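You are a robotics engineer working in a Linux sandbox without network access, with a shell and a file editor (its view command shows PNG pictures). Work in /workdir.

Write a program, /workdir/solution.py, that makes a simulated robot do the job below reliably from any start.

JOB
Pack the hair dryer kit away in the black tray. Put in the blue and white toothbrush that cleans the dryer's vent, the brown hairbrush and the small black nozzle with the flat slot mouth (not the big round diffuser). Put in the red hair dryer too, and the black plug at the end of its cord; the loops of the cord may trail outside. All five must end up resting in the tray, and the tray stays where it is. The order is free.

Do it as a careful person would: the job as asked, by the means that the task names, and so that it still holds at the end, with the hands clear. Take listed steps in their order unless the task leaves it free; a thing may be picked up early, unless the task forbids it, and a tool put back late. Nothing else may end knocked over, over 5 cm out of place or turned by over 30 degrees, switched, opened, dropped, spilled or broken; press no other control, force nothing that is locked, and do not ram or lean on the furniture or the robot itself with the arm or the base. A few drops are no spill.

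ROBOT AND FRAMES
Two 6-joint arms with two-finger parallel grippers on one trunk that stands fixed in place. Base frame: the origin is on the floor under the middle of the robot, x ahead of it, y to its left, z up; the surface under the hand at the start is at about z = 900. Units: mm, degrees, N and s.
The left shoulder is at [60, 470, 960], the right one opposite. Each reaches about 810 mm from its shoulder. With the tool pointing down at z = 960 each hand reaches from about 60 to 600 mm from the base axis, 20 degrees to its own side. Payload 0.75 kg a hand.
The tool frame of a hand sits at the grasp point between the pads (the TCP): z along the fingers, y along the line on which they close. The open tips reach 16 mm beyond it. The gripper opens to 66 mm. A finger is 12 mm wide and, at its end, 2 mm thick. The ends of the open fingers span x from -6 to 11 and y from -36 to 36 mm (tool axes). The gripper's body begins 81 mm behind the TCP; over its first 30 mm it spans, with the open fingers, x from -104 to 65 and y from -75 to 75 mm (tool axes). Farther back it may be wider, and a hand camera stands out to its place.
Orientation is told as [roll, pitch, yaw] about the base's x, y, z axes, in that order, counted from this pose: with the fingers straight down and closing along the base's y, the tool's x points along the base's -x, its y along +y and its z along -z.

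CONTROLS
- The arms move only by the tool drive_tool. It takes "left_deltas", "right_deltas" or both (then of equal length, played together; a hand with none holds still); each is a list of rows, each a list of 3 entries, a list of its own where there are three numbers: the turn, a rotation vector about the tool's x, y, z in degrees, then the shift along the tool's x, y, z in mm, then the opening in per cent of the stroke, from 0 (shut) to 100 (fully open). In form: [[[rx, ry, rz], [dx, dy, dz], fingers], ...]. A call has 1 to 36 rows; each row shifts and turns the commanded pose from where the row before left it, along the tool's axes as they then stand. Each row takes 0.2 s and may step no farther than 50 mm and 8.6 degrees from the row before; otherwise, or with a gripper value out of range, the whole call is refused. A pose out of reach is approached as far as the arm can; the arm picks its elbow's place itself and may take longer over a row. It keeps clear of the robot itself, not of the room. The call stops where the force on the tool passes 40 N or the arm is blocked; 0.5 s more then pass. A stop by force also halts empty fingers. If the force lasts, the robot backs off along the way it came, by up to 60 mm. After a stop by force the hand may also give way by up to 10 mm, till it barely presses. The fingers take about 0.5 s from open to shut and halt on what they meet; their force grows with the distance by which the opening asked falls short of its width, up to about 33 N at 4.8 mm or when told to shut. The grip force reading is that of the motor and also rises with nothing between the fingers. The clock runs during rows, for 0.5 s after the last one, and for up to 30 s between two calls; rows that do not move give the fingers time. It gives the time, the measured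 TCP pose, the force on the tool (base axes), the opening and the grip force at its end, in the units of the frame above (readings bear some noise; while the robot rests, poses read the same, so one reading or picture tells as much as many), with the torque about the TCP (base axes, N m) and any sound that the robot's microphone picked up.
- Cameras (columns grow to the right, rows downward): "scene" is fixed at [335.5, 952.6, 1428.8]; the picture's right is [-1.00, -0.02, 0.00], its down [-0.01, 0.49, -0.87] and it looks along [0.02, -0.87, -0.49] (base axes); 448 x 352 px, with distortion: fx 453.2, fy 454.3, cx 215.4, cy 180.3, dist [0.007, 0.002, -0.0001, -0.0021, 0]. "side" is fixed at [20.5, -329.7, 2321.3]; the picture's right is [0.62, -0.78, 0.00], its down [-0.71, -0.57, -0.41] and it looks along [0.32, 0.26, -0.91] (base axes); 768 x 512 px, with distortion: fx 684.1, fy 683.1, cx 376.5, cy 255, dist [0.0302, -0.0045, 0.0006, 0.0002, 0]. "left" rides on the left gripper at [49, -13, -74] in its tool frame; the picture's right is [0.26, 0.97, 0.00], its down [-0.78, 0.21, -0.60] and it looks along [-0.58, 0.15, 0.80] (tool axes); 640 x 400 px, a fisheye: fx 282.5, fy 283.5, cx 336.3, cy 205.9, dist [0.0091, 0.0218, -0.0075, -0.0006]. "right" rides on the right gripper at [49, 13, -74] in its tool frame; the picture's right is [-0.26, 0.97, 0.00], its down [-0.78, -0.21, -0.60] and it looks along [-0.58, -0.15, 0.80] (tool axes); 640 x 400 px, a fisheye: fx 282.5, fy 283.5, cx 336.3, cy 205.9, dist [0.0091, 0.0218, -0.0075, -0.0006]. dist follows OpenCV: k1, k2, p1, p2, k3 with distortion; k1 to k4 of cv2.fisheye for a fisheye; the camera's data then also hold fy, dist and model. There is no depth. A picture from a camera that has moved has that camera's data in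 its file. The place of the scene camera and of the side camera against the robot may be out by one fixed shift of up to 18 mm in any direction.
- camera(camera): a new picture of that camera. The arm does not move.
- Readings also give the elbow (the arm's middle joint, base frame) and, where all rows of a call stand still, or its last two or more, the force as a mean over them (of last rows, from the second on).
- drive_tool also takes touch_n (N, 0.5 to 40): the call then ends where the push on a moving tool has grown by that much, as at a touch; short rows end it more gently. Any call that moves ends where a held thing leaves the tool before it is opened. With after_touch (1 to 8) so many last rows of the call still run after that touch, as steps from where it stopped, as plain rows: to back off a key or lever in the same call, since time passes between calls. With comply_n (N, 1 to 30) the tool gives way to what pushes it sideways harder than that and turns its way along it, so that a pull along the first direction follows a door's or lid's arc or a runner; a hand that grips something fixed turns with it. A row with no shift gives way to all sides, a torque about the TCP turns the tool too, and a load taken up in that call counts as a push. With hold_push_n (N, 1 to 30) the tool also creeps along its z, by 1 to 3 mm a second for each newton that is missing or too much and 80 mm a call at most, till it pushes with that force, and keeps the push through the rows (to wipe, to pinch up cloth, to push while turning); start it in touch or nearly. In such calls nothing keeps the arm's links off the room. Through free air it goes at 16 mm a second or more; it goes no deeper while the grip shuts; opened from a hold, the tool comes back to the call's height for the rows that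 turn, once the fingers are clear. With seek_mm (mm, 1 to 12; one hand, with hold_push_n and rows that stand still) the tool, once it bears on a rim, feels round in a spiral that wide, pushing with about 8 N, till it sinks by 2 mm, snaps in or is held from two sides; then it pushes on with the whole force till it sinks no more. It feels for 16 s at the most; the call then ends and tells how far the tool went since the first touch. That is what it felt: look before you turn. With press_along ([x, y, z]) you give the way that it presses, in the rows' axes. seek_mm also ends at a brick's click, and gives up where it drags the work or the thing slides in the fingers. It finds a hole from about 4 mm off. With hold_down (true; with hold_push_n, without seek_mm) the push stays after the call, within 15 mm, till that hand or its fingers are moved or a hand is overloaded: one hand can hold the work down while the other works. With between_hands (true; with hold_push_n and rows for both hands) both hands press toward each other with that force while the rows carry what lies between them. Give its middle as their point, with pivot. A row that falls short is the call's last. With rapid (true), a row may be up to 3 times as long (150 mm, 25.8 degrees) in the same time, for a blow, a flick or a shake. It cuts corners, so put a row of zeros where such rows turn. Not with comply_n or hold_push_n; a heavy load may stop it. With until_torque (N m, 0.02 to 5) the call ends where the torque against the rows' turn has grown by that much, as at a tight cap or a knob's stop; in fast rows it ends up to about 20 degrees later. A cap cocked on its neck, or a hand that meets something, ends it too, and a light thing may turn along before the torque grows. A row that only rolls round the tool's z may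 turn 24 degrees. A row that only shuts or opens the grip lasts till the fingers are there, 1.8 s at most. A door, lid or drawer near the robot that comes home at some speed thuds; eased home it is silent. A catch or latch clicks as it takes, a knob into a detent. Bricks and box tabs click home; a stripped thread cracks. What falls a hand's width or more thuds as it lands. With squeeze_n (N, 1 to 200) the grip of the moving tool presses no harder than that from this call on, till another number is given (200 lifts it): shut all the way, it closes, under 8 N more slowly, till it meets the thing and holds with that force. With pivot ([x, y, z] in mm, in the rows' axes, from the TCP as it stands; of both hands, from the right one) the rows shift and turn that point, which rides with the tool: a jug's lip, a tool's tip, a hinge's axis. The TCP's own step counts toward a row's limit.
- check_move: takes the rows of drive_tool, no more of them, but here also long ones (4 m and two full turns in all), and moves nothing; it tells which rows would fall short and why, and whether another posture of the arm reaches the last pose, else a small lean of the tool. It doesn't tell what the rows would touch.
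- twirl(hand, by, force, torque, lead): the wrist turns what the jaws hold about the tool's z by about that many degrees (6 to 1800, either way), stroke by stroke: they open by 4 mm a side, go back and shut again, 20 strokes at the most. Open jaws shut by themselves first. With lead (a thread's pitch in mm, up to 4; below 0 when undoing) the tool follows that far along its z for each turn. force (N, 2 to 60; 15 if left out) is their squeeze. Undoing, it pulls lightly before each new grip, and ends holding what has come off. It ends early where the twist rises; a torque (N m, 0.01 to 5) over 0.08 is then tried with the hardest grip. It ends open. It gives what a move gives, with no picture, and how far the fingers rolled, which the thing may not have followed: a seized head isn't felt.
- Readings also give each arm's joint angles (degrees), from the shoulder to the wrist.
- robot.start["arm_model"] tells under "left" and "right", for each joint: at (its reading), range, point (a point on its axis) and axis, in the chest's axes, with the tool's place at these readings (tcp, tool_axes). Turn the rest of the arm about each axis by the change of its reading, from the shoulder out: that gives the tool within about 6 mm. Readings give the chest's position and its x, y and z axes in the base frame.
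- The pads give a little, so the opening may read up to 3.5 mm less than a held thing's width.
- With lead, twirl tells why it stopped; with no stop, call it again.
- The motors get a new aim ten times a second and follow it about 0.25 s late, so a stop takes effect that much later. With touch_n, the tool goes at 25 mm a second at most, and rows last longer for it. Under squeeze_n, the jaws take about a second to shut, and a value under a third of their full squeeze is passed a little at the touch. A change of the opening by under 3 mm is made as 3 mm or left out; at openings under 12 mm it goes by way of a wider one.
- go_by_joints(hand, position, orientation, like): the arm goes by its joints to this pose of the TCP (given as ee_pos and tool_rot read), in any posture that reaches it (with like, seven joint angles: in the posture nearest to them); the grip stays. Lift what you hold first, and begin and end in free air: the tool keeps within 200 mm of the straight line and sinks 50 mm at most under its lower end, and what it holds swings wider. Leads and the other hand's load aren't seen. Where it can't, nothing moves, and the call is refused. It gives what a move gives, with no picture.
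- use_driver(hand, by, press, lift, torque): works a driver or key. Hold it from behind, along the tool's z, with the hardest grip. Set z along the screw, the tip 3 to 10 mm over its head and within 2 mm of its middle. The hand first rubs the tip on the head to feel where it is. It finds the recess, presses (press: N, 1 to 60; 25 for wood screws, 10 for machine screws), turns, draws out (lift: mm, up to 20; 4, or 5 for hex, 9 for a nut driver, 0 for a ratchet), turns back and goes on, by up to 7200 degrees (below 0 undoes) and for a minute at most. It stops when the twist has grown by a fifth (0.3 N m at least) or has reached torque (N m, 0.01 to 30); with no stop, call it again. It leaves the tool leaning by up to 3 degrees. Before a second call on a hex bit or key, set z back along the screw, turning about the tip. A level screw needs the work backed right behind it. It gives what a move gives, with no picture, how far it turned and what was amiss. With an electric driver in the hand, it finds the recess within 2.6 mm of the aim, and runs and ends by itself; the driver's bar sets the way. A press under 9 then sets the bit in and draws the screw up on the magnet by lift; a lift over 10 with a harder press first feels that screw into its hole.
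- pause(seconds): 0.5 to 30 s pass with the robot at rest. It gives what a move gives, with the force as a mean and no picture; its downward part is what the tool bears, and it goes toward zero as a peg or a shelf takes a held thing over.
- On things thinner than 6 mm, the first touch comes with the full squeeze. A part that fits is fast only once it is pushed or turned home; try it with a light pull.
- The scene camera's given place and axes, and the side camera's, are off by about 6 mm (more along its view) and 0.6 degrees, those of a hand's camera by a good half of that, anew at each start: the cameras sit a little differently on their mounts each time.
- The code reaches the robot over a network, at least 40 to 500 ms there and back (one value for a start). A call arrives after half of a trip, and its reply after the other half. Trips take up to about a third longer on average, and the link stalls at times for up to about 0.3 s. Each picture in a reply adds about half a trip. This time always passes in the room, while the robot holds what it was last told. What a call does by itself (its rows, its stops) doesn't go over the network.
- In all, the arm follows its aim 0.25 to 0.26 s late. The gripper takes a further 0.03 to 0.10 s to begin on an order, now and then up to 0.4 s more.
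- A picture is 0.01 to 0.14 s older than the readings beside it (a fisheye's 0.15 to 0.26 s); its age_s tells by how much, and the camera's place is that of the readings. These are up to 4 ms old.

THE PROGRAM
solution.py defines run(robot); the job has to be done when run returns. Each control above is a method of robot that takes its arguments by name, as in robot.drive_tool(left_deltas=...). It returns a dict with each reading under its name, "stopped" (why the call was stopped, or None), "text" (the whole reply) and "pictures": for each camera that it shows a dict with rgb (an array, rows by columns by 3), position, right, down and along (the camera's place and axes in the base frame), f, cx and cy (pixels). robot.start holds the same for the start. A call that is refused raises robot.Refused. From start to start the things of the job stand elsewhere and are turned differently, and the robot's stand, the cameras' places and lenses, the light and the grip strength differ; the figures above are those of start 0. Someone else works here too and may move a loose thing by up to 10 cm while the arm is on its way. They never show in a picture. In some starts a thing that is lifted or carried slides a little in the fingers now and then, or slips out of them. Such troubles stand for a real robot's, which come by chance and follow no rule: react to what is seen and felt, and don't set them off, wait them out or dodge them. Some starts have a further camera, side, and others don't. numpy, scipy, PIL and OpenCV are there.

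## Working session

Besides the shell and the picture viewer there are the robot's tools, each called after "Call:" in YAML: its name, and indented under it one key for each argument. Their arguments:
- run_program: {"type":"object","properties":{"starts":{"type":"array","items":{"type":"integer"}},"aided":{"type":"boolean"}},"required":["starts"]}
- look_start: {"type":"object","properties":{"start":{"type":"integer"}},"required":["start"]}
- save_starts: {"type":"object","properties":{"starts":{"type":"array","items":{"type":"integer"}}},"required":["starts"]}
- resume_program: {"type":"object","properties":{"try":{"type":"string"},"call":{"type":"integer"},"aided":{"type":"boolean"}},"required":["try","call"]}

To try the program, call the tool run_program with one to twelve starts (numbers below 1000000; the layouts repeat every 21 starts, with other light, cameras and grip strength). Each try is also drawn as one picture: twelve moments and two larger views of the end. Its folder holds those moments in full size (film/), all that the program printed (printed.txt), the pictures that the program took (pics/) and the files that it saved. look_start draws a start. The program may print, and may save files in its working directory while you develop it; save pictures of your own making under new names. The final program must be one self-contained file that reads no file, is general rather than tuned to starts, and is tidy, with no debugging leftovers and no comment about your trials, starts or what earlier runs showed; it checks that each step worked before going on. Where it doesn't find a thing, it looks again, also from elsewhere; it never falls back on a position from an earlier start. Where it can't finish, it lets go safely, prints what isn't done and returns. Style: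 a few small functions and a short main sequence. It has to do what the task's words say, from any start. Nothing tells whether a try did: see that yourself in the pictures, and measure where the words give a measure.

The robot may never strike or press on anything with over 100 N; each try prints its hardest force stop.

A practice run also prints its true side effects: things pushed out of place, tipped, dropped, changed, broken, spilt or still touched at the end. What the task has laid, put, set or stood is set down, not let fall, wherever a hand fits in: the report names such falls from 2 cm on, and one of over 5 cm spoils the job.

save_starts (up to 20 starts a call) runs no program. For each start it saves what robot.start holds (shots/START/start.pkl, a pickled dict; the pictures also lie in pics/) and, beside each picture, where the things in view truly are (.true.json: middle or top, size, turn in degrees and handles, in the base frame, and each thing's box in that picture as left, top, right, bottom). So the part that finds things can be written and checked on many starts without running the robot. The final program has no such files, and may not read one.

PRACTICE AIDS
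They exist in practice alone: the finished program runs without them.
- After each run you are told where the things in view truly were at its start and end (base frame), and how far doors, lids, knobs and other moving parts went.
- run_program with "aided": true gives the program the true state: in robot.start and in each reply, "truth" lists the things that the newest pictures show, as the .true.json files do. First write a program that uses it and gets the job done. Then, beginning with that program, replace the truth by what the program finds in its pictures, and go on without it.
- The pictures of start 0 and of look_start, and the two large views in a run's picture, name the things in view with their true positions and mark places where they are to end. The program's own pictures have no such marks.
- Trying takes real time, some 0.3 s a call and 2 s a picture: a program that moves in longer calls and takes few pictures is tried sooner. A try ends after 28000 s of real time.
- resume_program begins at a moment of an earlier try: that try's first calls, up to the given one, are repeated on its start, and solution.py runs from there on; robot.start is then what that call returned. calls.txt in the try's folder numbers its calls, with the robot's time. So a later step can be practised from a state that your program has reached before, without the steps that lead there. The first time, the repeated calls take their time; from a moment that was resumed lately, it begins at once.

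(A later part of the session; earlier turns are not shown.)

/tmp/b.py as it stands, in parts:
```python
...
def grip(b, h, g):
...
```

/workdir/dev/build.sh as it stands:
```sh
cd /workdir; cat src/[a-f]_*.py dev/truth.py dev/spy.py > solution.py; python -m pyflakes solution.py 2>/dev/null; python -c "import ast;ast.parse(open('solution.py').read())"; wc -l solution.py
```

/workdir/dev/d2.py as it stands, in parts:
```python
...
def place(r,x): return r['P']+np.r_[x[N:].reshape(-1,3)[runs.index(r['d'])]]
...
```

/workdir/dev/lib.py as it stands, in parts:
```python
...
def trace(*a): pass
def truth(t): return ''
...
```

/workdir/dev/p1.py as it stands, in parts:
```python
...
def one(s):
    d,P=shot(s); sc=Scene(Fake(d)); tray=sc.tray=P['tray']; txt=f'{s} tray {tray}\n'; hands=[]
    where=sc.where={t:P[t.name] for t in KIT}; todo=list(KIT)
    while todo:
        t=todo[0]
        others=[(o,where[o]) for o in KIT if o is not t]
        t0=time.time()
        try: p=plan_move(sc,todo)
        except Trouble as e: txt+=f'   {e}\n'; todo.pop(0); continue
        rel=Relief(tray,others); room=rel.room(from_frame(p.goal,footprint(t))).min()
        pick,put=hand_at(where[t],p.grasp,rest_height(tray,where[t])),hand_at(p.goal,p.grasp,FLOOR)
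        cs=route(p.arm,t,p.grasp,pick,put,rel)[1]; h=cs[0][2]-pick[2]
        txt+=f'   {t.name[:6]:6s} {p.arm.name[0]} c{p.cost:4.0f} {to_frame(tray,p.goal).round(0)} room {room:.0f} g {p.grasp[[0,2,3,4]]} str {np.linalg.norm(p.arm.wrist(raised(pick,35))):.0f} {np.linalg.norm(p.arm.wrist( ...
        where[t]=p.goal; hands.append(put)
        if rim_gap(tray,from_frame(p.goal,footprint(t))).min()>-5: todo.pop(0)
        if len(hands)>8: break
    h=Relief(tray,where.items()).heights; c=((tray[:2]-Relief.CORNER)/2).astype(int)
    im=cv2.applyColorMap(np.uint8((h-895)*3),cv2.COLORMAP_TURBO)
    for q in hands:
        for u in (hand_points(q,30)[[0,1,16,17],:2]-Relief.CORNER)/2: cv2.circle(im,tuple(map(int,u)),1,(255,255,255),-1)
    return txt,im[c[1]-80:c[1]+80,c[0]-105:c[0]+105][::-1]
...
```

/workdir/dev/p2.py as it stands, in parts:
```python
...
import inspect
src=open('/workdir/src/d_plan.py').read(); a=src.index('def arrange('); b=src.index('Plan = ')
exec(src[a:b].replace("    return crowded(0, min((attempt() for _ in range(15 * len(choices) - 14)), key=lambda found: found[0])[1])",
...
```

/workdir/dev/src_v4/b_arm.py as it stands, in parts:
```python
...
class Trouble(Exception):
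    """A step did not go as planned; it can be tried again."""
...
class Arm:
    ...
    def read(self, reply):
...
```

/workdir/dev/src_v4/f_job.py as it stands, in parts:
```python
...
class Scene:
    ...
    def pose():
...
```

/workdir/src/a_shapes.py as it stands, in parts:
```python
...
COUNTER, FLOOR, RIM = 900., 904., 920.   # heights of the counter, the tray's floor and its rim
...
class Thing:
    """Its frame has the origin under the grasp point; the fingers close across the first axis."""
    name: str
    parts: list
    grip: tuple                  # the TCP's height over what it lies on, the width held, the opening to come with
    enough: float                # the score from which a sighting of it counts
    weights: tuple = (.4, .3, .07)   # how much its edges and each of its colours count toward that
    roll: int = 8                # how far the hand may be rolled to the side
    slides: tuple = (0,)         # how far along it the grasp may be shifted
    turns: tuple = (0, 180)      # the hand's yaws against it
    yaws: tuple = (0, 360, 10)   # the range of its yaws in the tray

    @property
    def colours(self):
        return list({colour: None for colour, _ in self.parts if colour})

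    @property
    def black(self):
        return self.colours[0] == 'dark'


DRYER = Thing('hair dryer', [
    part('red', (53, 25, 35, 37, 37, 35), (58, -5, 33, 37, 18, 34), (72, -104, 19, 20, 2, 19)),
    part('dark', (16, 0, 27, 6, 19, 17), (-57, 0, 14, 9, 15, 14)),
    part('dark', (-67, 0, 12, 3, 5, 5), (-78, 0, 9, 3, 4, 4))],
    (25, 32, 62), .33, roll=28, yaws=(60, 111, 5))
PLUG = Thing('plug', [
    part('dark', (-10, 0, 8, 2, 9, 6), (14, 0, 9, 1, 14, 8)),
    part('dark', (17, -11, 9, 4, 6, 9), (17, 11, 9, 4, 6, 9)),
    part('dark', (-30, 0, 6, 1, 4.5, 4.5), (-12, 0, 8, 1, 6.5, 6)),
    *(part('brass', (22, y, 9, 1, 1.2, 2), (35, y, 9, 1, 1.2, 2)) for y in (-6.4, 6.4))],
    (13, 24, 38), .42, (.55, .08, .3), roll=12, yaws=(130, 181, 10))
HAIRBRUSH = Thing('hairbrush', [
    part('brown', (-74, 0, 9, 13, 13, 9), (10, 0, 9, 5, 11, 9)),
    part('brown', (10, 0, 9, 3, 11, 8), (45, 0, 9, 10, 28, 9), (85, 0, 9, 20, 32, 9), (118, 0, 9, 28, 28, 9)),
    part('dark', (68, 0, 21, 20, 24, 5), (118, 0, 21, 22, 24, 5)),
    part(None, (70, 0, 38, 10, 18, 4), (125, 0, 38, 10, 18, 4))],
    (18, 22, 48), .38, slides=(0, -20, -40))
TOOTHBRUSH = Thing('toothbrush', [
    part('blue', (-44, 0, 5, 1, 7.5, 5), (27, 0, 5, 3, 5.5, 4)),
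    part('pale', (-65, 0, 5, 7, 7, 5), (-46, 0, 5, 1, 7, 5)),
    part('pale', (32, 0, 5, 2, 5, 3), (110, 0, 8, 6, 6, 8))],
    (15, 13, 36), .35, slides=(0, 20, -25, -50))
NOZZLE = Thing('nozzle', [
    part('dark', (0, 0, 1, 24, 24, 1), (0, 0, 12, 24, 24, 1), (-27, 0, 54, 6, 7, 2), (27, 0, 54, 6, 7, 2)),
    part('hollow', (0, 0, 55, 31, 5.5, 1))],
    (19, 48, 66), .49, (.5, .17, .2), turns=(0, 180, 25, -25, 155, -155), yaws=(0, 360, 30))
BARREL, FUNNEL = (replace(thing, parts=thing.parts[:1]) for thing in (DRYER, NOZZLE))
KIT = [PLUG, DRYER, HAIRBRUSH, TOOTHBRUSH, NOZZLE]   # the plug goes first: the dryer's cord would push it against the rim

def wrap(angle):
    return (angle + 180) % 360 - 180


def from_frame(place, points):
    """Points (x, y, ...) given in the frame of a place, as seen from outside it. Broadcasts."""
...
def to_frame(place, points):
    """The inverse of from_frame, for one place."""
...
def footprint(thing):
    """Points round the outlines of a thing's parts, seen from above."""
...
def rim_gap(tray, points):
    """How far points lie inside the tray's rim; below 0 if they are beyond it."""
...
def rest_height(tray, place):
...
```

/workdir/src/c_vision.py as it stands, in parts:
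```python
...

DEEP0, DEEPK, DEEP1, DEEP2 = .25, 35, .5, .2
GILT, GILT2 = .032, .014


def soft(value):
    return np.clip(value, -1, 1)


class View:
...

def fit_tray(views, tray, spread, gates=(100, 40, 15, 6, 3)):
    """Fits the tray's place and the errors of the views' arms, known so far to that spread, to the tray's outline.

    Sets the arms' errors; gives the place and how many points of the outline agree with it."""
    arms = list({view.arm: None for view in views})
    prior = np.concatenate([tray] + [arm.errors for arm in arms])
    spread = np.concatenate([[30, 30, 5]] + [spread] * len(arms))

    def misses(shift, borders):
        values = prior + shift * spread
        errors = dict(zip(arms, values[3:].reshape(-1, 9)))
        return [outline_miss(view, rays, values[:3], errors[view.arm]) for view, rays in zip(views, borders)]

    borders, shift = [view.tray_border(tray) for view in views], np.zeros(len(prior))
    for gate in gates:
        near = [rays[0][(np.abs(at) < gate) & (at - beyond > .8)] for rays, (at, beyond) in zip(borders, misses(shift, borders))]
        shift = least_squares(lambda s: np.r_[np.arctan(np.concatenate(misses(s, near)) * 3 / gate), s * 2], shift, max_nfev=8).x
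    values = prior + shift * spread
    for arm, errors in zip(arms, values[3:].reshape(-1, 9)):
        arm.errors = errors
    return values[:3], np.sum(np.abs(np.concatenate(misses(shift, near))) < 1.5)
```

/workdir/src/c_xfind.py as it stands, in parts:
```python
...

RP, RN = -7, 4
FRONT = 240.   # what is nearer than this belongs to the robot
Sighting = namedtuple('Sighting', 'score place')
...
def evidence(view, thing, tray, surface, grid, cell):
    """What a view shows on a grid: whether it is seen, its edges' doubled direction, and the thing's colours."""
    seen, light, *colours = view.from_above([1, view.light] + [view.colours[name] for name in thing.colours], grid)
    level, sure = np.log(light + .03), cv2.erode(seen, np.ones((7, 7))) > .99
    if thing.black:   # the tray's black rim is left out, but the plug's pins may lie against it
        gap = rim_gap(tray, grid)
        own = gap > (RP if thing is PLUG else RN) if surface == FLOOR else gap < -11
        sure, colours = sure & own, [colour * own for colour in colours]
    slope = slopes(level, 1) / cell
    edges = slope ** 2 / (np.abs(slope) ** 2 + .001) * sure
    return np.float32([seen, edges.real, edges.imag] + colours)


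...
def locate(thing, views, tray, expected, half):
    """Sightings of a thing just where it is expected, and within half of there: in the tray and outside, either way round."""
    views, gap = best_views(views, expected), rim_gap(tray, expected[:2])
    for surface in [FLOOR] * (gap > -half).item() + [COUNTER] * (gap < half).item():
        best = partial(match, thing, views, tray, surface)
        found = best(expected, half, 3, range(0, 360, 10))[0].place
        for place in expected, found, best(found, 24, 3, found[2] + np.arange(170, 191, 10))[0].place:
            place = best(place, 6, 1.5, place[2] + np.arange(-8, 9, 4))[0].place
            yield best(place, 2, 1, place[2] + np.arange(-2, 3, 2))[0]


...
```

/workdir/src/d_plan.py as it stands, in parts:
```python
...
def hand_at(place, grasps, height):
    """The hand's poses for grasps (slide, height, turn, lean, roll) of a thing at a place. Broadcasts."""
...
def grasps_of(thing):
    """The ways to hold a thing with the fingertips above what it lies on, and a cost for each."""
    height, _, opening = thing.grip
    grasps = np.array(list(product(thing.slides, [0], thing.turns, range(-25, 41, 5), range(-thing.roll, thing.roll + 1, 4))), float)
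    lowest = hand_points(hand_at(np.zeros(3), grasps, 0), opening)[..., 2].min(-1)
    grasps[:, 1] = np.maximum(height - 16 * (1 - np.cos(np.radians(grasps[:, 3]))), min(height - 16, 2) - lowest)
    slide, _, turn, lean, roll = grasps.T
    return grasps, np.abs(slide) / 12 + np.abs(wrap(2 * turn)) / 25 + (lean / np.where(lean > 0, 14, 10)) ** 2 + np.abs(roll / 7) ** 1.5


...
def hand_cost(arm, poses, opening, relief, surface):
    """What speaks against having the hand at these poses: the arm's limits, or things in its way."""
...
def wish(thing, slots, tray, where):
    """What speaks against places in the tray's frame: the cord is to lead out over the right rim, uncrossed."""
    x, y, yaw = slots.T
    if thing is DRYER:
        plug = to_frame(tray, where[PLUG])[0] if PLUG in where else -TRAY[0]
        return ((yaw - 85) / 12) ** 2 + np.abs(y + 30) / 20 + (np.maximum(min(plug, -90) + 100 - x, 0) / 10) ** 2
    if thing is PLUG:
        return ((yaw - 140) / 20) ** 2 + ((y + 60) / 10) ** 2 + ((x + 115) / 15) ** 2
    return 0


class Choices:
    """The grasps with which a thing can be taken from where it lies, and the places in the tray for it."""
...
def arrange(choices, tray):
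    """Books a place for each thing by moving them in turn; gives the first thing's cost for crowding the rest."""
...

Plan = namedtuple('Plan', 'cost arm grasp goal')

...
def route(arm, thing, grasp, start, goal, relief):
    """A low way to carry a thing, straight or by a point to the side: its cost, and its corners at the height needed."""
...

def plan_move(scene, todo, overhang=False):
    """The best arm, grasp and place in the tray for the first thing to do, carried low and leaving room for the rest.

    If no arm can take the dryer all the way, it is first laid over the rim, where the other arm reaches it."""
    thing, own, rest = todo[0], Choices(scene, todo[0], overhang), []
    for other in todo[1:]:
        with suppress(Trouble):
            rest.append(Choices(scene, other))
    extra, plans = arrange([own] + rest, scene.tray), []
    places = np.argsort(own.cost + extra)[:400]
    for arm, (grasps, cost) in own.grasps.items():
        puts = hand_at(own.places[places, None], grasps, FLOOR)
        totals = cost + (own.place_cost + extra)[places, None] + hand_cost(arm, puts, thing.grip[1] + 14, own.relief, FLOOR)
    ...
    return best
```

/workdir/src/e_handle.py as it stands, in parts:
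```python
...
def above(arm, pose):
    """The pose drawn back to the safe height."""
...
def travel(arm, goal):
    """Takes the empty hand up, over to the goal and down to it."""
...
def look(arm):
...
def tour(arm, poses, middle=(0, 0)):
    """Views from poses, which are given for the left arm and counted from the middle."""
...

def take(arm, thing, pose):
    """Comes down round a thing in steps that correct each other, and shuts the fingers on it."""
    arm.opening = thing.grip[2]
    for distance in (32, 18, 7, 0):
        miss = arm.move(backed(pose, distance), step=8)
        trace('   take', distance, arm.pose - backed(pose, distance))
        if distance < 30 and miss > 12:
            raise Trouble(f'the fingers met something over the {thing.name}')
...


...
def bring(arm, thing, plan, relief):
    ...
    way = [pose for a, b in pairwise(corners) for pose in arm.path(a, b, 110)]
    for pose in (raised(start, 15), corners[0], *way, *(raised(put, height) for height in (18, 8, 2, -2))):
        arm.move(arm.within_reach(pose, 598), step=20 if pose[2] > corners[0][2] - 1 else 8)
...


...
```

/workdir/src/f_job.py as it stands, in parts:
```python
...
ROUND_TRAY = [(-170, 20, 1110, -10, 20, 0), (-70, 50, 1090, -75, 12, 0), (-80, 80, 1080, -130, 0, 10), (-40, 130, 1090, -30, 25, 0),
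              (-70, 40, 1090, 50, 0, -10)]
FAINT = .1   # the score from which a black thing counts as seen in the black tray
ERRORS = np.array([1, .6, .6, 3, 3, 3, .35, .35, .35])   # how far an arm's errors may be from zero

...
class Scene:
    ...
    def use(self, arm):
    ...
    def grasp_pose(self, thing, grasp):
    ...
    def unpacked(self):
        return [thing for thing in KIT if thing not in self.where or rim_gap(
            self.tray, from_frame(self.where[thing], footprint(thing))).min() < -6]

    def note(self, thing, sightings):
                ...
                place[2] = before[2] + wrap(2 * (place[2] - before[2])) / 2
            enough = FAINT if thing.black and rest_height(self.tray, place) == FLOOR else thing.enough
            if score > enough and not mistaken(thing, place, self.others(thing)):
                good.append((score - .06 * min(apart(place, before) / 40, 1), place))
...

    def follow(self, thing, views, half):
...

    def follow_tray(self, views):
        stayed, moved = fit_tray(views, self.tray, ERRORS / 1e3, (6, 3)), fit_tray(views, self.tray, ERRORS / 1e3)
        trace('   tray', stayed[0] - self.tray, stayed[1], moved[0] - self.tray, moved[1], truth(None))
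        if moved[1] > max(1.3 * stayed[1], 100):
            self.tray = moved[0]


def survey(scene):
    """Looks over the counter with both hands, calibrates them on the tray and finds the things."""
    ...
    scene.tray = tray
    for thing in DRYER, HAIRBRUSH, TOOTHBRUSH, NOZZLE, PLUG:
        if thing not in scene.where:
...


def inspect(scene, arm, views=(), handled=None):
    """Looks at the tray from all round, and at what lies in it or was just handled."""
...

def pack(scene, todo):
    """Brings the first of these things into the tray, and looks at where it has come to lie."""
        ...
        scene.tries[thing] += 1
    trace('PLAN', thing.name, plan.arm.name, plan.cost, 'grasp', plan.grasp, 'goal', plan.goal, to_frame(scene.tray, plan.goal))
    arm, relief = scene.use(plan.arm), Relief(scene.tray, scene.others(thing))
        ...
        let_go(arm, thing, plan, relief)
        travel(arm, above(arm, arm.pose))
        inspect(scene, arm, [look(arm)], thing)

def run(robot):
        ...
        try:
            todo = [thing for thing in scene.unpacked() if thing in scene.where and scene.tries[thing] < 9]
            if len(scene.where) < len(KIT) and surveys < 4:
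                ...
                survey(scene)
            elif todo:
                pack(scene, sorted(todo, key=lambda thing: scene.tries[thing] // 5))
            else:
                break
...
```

View /workdir/v/a.png

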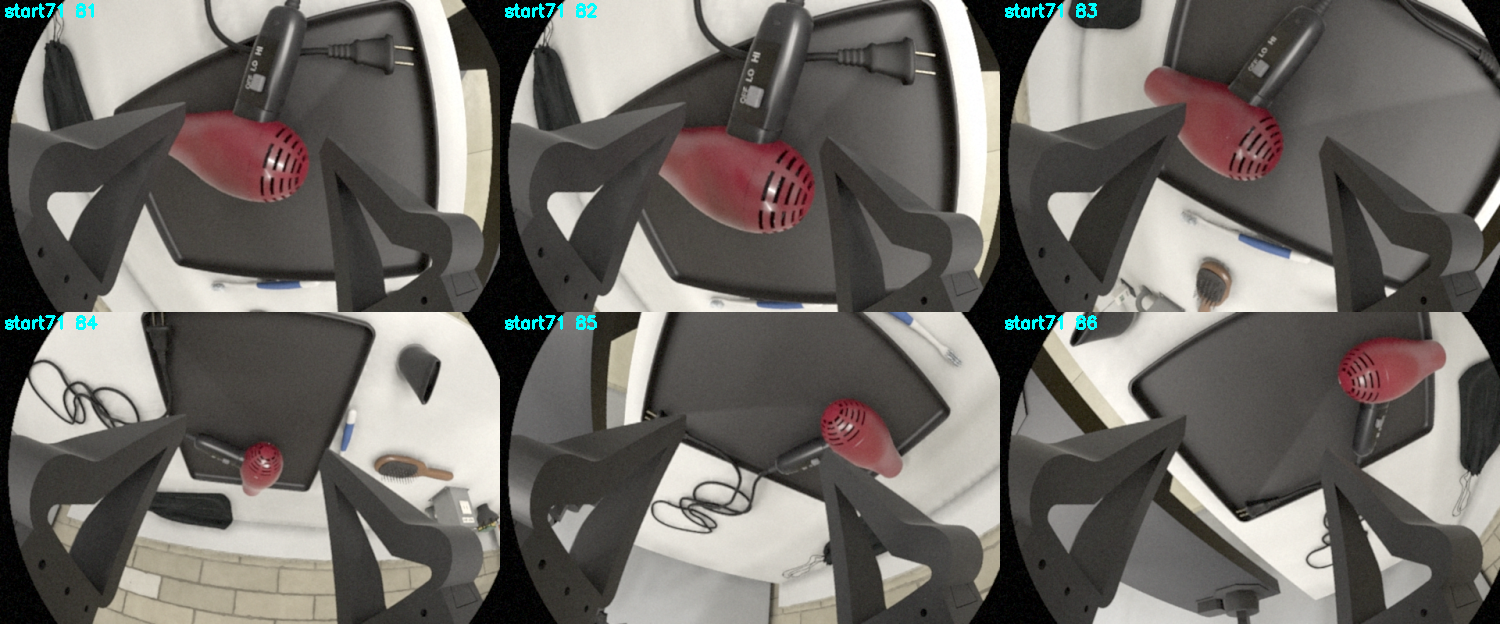

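```bash
cd /workdir; python - <<'E'
s=open('src/a_shapes.py').read()
s=s.replace("(13, 24, 38), .42, (.55, .08, .3), roll=12, yaws=(130, 181, 10))","(14, 24, 38), .42, (.55, .08, .3), yaws=(130, 191, 10))")
s=s.replace("roll: int = 8  ","roll: int = 12 ").replace(".49, (.5, .17, .2)",".47, (.5, .17, .2)")
open('src/a_shapes.py','w').write(s)
s=open('src/c_xfind.py').read()
s=s.replace("(RP if thing is PLUG else RN)","(-7 if thing is PLUG else 4)").replace("RP, RN = -7, 4\n","").replace("best(found, 24, 3, found[2]","best(found, 60, 3, found[2]")
open('src/c_xfind.py','w').write(s)
s=open('src/c_vision.py').read()
s=s.replace("DEEP0, DEEPK, DEEP1, DEEP2 = .25, 35, .5, .2\n","").replace("GILT, GILT2 = .032, .014\n\n\n","")
s=s.replace("DEEP0",".25").replace("DEEPK","35").replace("DEEP1",".5").replace("DEEP2",".2").replace("GILT2",".014").replace("GILT",".032")
open('src/c_vision.py','w').write(s)
s=open('src/d_plan.py').read()
s=s.replace("np.abs(roll / 7) ** 1.5","8 * (roll / thing.roll) ** 2")
s=s.replace("return ((yaw - 140) / 20) ** 2 + ((y + 60) / 10) ** 2 + ((x + 115) / 15) ** 2","return ((yaw - 165) / 20) ** 2 + ((y + 70) / 10) ** 2 + ((x + 115) / 10) ** 2")
open('src/d_plan.py','w').write(s)
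s=open('src/e_handle.py').read()
s=s.replace("for distance in (32, 18, 7, 0):","for distance, allowed in (32, 25), (18, 12), (7, 12), (0, 7.5):").replace("if distance < 30 and miss > 12:","if miss > allowed:")
s=s.replace("(18, 8, 2, -2)","(21, 11, 5, 1)")
open('src/e_handle.py','w').write(s)
s=open('src/f_job.py').read()
s=s.replace("FAINT = .1   # the score from which a black thing counts as seen in the black tray\n","")
s=s.replace("""            enough = FAINT if thing.black and rest_height(self.tray, place) == FLOOR else thing.enough
            if score > enough and""","""            if score > thing.enough and""")
s=s.replace("footprint(thing))).min() < -6]","footprint(thing))).min() < -10]")
a=s.index("    def follow_tray"); b=s.index("def survey")
s=s[:a]+'''    def follow_tray(self, views):
        tray, agreeing = max((fit_tray(views, self.tray, ERRORS / 1e3, gates) for gates in (GATES[3:], GATES)), key=lambda fit: fit[1])
        trace('   tray', tray, agreeing, truth(None))
        if agreeing > 150:
            self.tray = tray


'''+s[b:]
a=s.index("def inspect"); b=s.index("def aim")
s=s[:a]+'''def peek(scene, place):
    """A view from close over a place, by the nearer hand."""
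    arm = scene.use(min(scene.arms, key=lambda arm: np.linalg.norm(place[:2] - arm.shoulder[:2])))
    x, y = place[:2] - arm.shoulder[:2]
    travel(arm, above(arm, np.r_[place[:2], RIM - 10, np.degrees(np.arctan2(y, x)), 10, 0]))
    return look(arm)


def inspect(scene, arm, handled):
    """Looks at the tray from all round, at what lies in or by it, and at what was just handled."""
    travel(arm, above(arm, arm.pose))
    views = [look(arm)] + tour(arm, ROUND_TRAY[:4], scene.tray)
    scene.follow_tray(views)
    for thing in BY_SIZE:
        if thing in scene.where and (thing is handled or rim_gap(scene.tray, scene.where[thing][:2]) > -50):
            scene.follow(thing, [peek(scene, scene.where[thing])] if thing.black else views, 100)


'''+s[b:]
s=s.replace("for thing in DRYER, HAIRBRUSH, TOOTHBRUSH, NOZZLE, PLUG:","for thing in BY_SIZE:")
s=s.replace("""        travel(arm, above(arm, arm.pose))
        inspect(scene, arm, [look(arm)], thing)""","""        inspect(scene, arm, thing)""")
s=s.replace("""        take(arm, thing, pose)
""","""        take(arm, thing, pose)
        plan.grasp[1] += arm.pose[2] - pose[2]   # the height at which it is really held
""")
open('src/f_job.py','w').write(s)
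s=open('src/a_shapes.py').read()
s=s.replace("\n\n\ndef wrap","\nBY_SIZE = [DRYER, HAIRBRUSH, TOOTHBRUSH, NOZZLE, PLUG]\n\n\ndef wrap")
open('src/a_shapes.py','w').write(s)
s=open('src/c_vision.py').read()
s=s.replace("gates=(100, 40, 15, 6, 3)","gates=GATES").replace("\n\n\ndef soft","\nGATES = 100, 40, 15, 6, 3   # how many pixels a point may lie off the tray's outline, round by round\n\n\ndef soft")
open('src/c_vision.py','w').write(s)
E
bash dev/build.sh; cd dev; export OMP_NUM_THREADS=1; python - <<'E'
s=open('p1.py').read()
s=s.replace("where[t]=p.goal; hands","where[t]=p.goal if t is not PLUG else np.r_[from_frame(tray,(to_frame(tray,p.goal)[0]-10,-113)),178]; hands")
open('p1.py','w').write(s)
E
python p1.py | grep -v "nozz\|tooth" | cut -c1-100
```

```text
1006 solution.py
0 tray [470. 130.   0.]
   plug   l c  13 [-120  -70  140] room 24 g [  0 180  20  -8] str 574 467 h37 t5
   hair d r c  28 [-50 -30  70] room 20 g [ 0  0 40  4] str 572 574 h36 t3
   hairbr l c  13 [ 20  90 350] room 10 g [0 0 0 0] str 319 535 h36v t1
1 tray [470.  80.   0.]
   plug   r c   7 [-120  -70  170] room 20 g [  0 180  10   4] str 498 570 h38 t5
   hair d r c  16 [-40 -30  65] room 22 g [ 0  0 30  0] str 571 568 h36 t3
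   hairbr l c  13 [ 20  90 350] room 10 g [  0 180   0   4] str 441 555 h36 t1
2 tray [470.  30.   0.]
   plug   r c   6 [-120  -80  160] room 20 g [  0 180   5   0] str 482 542 h38 t5
   hair d r c  11 [ 20 -30  75] room 18 g [ 0  0 30 -4] str 566 572 h36 t3
   hairbr l c  28 [-110   20  300] room 16 g [0 0 0 0] str 455 552 h90 t2
3 tray [470.  30.   0.]
   plug   r c   8 [-120  -80  150] room 22 g [  0 180   5   0] str 482 545 h38 t5
   hair d r c  13 [ 20 -20  80] room 26 g [ 0  0 35 -4] str 558 568 h36 t3
   hairbr l c  29 [-70 -20 120] room 16 g [  0 180  10   0] str 376 572 h72 t2
4 tray [567.  79.   1.]
   plug   r c  25 [-120  -60  191] room 20 g [  0 180  30   4] str 482 568 h38 t5
   hair d r c  24 [-40 -80  61] room 0 g [ 0  0 40 12] str 573 573 h36 t3
   hair d l c  28 [-30 -30  61] room 26 g [  0 180  15  28] str 593 569 h32 t2
   hairbr l c  29 [ 30  80 341] room 8 g [-40   0  15  -4] str 542 561 h36 t1
5 tray [520.  80.   0.]
   plug   r c  14 [-120  -80  170] room 20 g [  0 180  20   4] str 504 572 h38 t5
   hair d r c  22 [-30 -40  60] room 16 g [ 0  0 40 12] str 573 571 h36 t3
   hairbr l c  13 [ 20  90 350] room 10 g [ 0  0 10  0] str 486 569 h36 t1
6 tray [520. 130.   0.]
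   plug   r c  16 [-120  -70  190] room 20 g [  0 180  35   4] str 512 572 h38 t5
   hair d r c  27 [-40 -80  60] room 0 g [ 0  0 40 20] str 572 576 h36 t4
   hair d l c  12 [-30 -40  60] room 16 g [  0   0  -5 -16] str 572 553 h32 t2
   hairbr l c  12 [ 10  90 350] room 10 g [0 0 0 0] str 442 568 h36 t1
7 tray [470.  30.   0.]
   plug   r c  10 [-120  -80  160] room 20 g [  0 180   5   0] str 482 542 h38 t5
   hair d r c  13 [ 30 -30  75] room 18 g [ 0  0 35 -4] str 559 564 h36 t4
   hairbr l c   4 [-70 -20 120] room 16 g [  0 180  10   0] str 524 572 h36v t1
8 tray [520. 130.   0.]
   plug   r c  16 [-120  -70  190] room 20 g [  0 180  35   4] str 511 572 h38 t5
   hair d r c  27 [-40 -80  60] room 0 g [ 0  0 40 20] str 572 575 h36 t4
   hair d l c   9 [-20 -30  65] room 22 g [  0   0  -5 -16] str 572 554 h32 t2
   hairbr l c  26 [ 20  90 350] room 10 g [ 0  0  0 -4] str 583 573 h36 t1
9 tray [520.  80.   0.]
   plug   r c  10 [-120  -80  180] room 20 g [  0 180  15   4] str 515 572 h38 t4
   hair d r c  24 [-20 -40  60] room 16 g [ 0  0 40 12] str 574 578 h36 t3
   hairbr l c  13 [  0  90 350] room 10 g [ 0  0  5 -4] str 512 564 h36 t1
10 tray [520.  80.   0.]
   plug   r c  10 [-120  -80  180] room 20 g [  0 180  15   4] str 515 572 h38 t5
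   hair d r c  26 [-30 -40  60] room 16 g [ 0  0 40 12] str 574 571 h36 t3
   hairbr l c  25 [ 80  90 180] room 4 g [  0 180  25   0] str 400 575 h44v t2
11 tray [447. 137.   1.]
   plug   r c   9 [-120  -80  191] room 20 g [  0 180  20   4] str 542 570 h38 t5
   hair d r c  24 [-40 -30  66] room 22 g [ 0  0 40 20] str 572 577 h36 t3
   hairbr l c  14 [130  30 271] room 10 g [ 0  0 30  4] str 286 569 h36v t1
12 tray [520. 130.   0.]
   plug   r c  16 [-120  -70  190] room 20 g [  0 180  35   4] str 512 572 h38 t5
   hair d r c  27 [-40 -80  60] room 0 g [ 0  0 40 20] str 572 576 h36 t4
   hair d l c  12 [-30 -40  60] room 16 g [  0   0  -5 -16] str 572 553 h32 t2
   hairbr l c  12 [ 10  90 350] room 10 g [0 0 0 0] str 494 568 h36 t1
13 tray [520.  80.   0.]
   plug   r c  12 [-120  -80  160] room 20 g [  0 180  15   8] str 506 574 h37 t6
   hair d r c  21 [-30 -30  60] room 26 g [ 0  0 40 12] str 574 578 h36 t4
   hairbr l c  28 [ 30  80 340] room 8 g [-20   0   5  -4] str 517 576 h36 t1
14 tray [470.  30.   0.]
   plug   r c   6 [-120  -70  160] room 20 g [0 0 0 0] str 493 553 h38 t6
   hair d r c  13 [ 30 -20  75] room 22 g [ 0  0 35 -4] str 559 571 h36 t4
   hairbr l c   3 [-110   20  300] room 16 g [0 0 0 0] str 471 553 h36v t1
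15 tray [520. 130.   0.]
   plug   r c  16 [-120  -70  190] room 20 g [  0 180  35   4] str 511 572 h38 t6
   hair d r c  27 [-40 -80  60] room 0 g [ 0  0 40 20] str 572 575 h36 t4
   hair d l c  12 [-10 -30  60] room 26 g [  0   0  -5 -16] str 572 561 h32 t2
   hairbr l c  24 [ 20  90 350] room 10 g [ 0  0  5 -8] str 448 553 h36 t1
16 tray [470.  30.   0.]
   plug   r c   5 [-120  -70  160] room 20 g [0 0 0 0] str 492 553 h38 t5
   hair d r c  13 [ 30 -20  75] room 22 g [ 0  0 35 -4] str 558 570 h36 t4
   hairbr l c   5 [-80  30 290] room 14 g [0 0 0 0] str 484 562 h36v t1
17 tray [520.  80.   0.]
   plug   r c  10 [-120  -70  190] room 20 g [  0 180  20   0] str 513 572 h38 t5
   hair d r c  24 [-20 -40  60] room 16 g [ 0  0 40 12] str 574 578 h36 t4
   hairbr l c  13 [ 20  90 350] room 10 g [ 0  0 15  0] str 449 553 h36v t1
18 tray [470. 130.   0.]
   plug   l c  13 [-120  -70  140] room 24 g [  0 180  20  -8] str 571 467 h37 t6
   hair d r c  18 [-40 -30  70] room 20 g [ 0  0 40  4] str 570 579 h36 t4
   hairbr l c  13 [ 20  90 350] room 10 g [ 0  0 -5 -4] str 382 546 h36 t1
19 tray [470.  30.   0.]
   plug   r c   6 [-110  -80  160] room 30 g [  0 180   5   0] str 482 547 h38 t5
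   hair d r c  13 [ 30 -20  75] room 22 g [ 0  0 35 -4] str 559 571 h36 t4
   hairbr l c  14 [-110   30  290] room 8 g [0 0 0 0] str 391 545 h36v t1
20 tray [448. 129.  -1.]
   plug   l c  13 [-120  -80  149] room 22 g [  0 180  20  -8] str 572 462 h37 t5
   hair d r c  18 [-40 -30  69] room 20 g [ 0  0 40  4] str 569 566 h36 t3
   hairbr l c  12 [110  30 279] room 10 g [-40   0  15   0] str 372 567 h36v t1
```

```bash
cd /workdir; python - <<'E'
s=open('src/d_plan.py').read()
s=s.replace("Plan = namedtuple('Plan', 'cost arm grasp goal')","Plan = namedtuple('Plan', 'cost thing arm grasp goal carrying')")
a=s.index("def plan_move")
s=s[:a]+'''def plan_move(scene, thing, later, overhang=False):
    """The best arm, grasp and place in the tray for a thing, carried low and leaving room for the later ones.

    If no arm can take the dryer all the way, it is first laid over the rim, where the other arm reaches it."""
    own, rest, plans = Choices(scene, thing, overhang), [], []
    for other in later:
        with suppress(Trouble):
            rest.append(Choices(scene, other))
    extra = arrange([own] + rest, scene.tray)
    places = np.argsort(own.cost + extra)[:400]
    for arm, (grasps, cost) in own.grasps.items():
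        puts = hand_at(own.places[places, None], grasps, FLOOR)
        totals = cost + (own.place_cost + extra)[places, None] + hand_cost(arm, puts, thing.grip[1] + 14, own.relief, FLOOR)
        plans += [Plan(total.min(), thing, arm, grasps[total.argmin()], goal, 0) for total, goal in zip(totals, own.places[places])]
    best = plans[0]._replace(cost=np.inf)
    for plan in sorted(plans, key=first)[:40]:
        if plan.cost < best.cost:
            poses = scene.grasp_pose(thing, plan.grasp), hand_at(plan.goal, plan.grasp, FLOOR)
            carrying = route(plan.arm, thing, plan.grasp, *poses, own.relief)[0]
            best = min(best, plan._replace(cost=plan.cost + carrying, carrying=carrying), key=first)
    if thing is DRYER and best.cost > 30 and not overhang and rim_gap(scene.tray, scene.where[DRYER][:2]) < -50:
        return plan_move(scene, thing, [], overhang=True)
    if best.cost > 1e3:
        raise Trouble(f'no way to bring the {thing.name} into the tray')
    return best


def next_move(scene, todo):
    """The plan for the first thing that can be carried low, else for the one that is carried best; or none."""
    plans = []
    for thing in todo:
        with suppress(Trouble):
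            plans.append(plan_move(scene, thing, [other for other in todo if other is not thing]))
            if plans[-1].carrying < 8:
                break
    return min(plans, key=lambda plan: plan.carrying, default=None)
'''
open('src/d_plan.py','w').write(s)
s=open('src/f_job.py').read()
a=s.index("def pack"); b=s.index("    trace('PLAN'")
s=s[:a]+'''def pack(scene, plan):
    """Brings a thing into the tray, and looks at where it has come to lie."""
    thing = plan.thing
    scene.tries[thing] += 1
'''+s[b:]
s=s.replace("""            elif todo:
                pack(scene, sorted(todo, key=lambda thing: scene.tries[thing] // 5))
""","""            elif plan := next_move(scene, todo):
                pack(scene, plan)
""").replace("scene.tries[thing] < 9","scene.tries[thing] < 7")
open('src/f_job.py','w').write(s)
s=open('dev/p1.py').read()
s=s.replace("""        t=todo[0]
        others=[(o,where[o]) for o in KIT if o is not t]
""","").replace("""        try: p=plan_move(sc,todo)
        except Trouble as e: txt+=f'   {e}\\n'; todo.pop(0); continue
""","""        p=next_move(sc,todo)
        if not p: txt+='NO WAY\\n'; break
        t=p.thing; others=sc.others(t)
""").replace(">-5: todo.pop(0)",">-10: todo.remove(t)")
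open('dev/p1.py','w').write(s)
E
bash dev/build.sh; cd dev; export OMP_NUM_THREADS=1; python p1.py | grep -v "plug\|hair d" | cut -c1-100 | awk '/tray/{printf "\n%s", $1} !/tray/{printf "  %s c%s %s", $1, $4, $(NF-1)}'
```

```text
1015 solution.py

0  hairbr c13 h36v  toothb c1 h37v  nozzle c21 h54v
1  hairbr c13 h36  toothb c0 h39v  nozzle c9 h36
2  toothb c14 h36  nozzle c1 h36  hairbr c32 h90
3  toothb c12 h37v  nozzle c4 h36  hairbr c4 h36
4  hairbr c29 h36  toothb c3 h38v  nozzle c6 h36
5  hairbr c13 h36  toothb c1 h39v  nozzle c8 h36
6  hairbr c12 h36  toothb c0 h39v  nozzle c10 h36
7  hairbr c4 h36v  toothb c11 h37  nozzle c24 h61v
8  hairbr c26 h36  toothb c10 h39v  nozzle c3 h36
9  hairbr c13 h36  toothb c11 h39v  nozzle c2 h38
10  hairbr c25 h44v  nozzle c11 h36v  toothb c8 h36v
11  hairbr c15 h36v  toothb c2 h37v  nozzle c0 h36v
12  hairbr c12 h36  toothb c3 h39v  nozzle c8 h36
13  hairbr c13 h36  toothb c2 h38v  nozzle c4 h37
14  hairbr c5 h36v  toothb c6 h37  nozzle c4 h36
15  hairbr c21 h36  toothb c10 h38v  nozzle c3 h36
16  hairbr c5 h36v  toothb c13 h37v  nozzle c4 h36
17  hairbr c13 h36v  toothb c5 h38v  nozzle c4 h37
18  hairbr c12 h36  toothb c5 h38v  nozzle c28 h88
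19  hairbr c14 h36v  toothb c16 h36  nozzle c5 h38
20  hairbr c12 h36v  toothb c5 h38  nozzle c0 h36awk: cmd. line:1: (FILENAME=- FNR=85) fatal: attempt to access field -1
```

View /workdir/v/a.png

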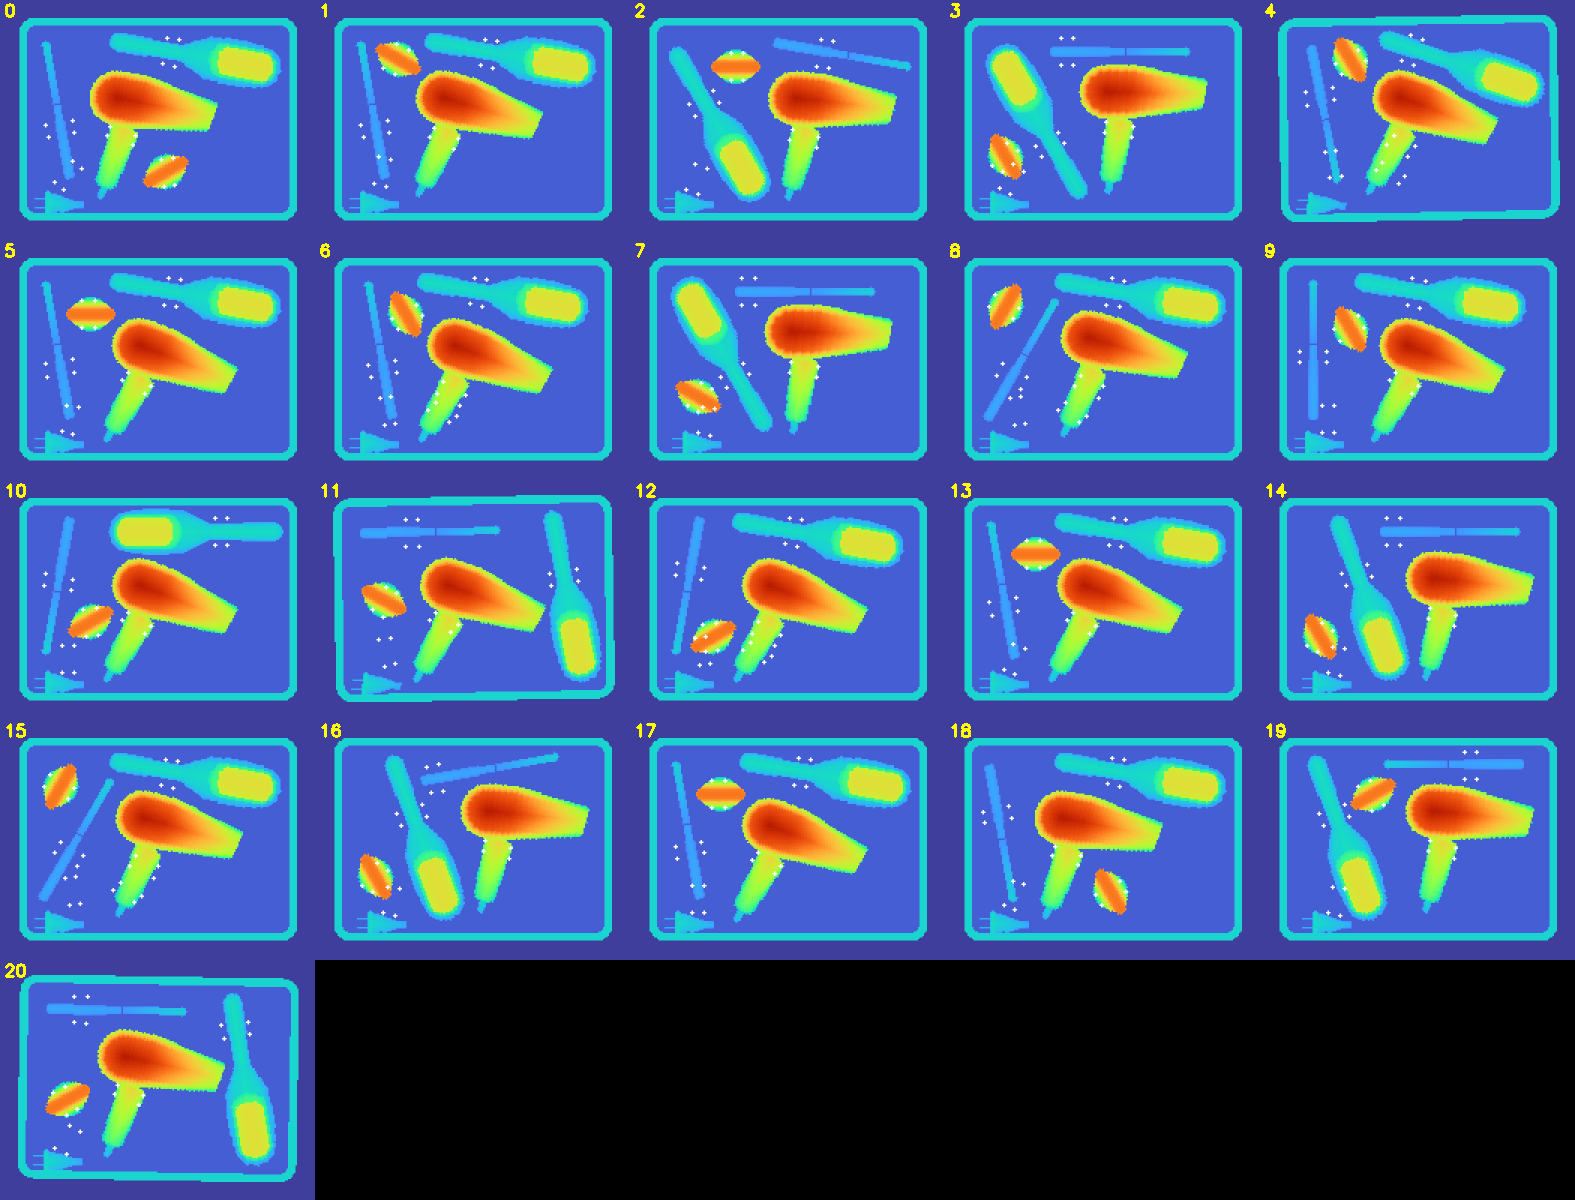

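```bash
cd /workdir; python - <<'E'
s=open('src/d_plan.py').read()
s=s.replace("""((x + 115) / 10) ** 2
    return 0
""","""((x + 115) / 10) ** 2
    return 20 * ((x > -30) & (y < 0))   # behind the dryer, where only a high lift would bring it
""")
open('src/d_plan.py','w').write(s)
E
bash dev/build.sh
```

```text
1015 solution.py
```

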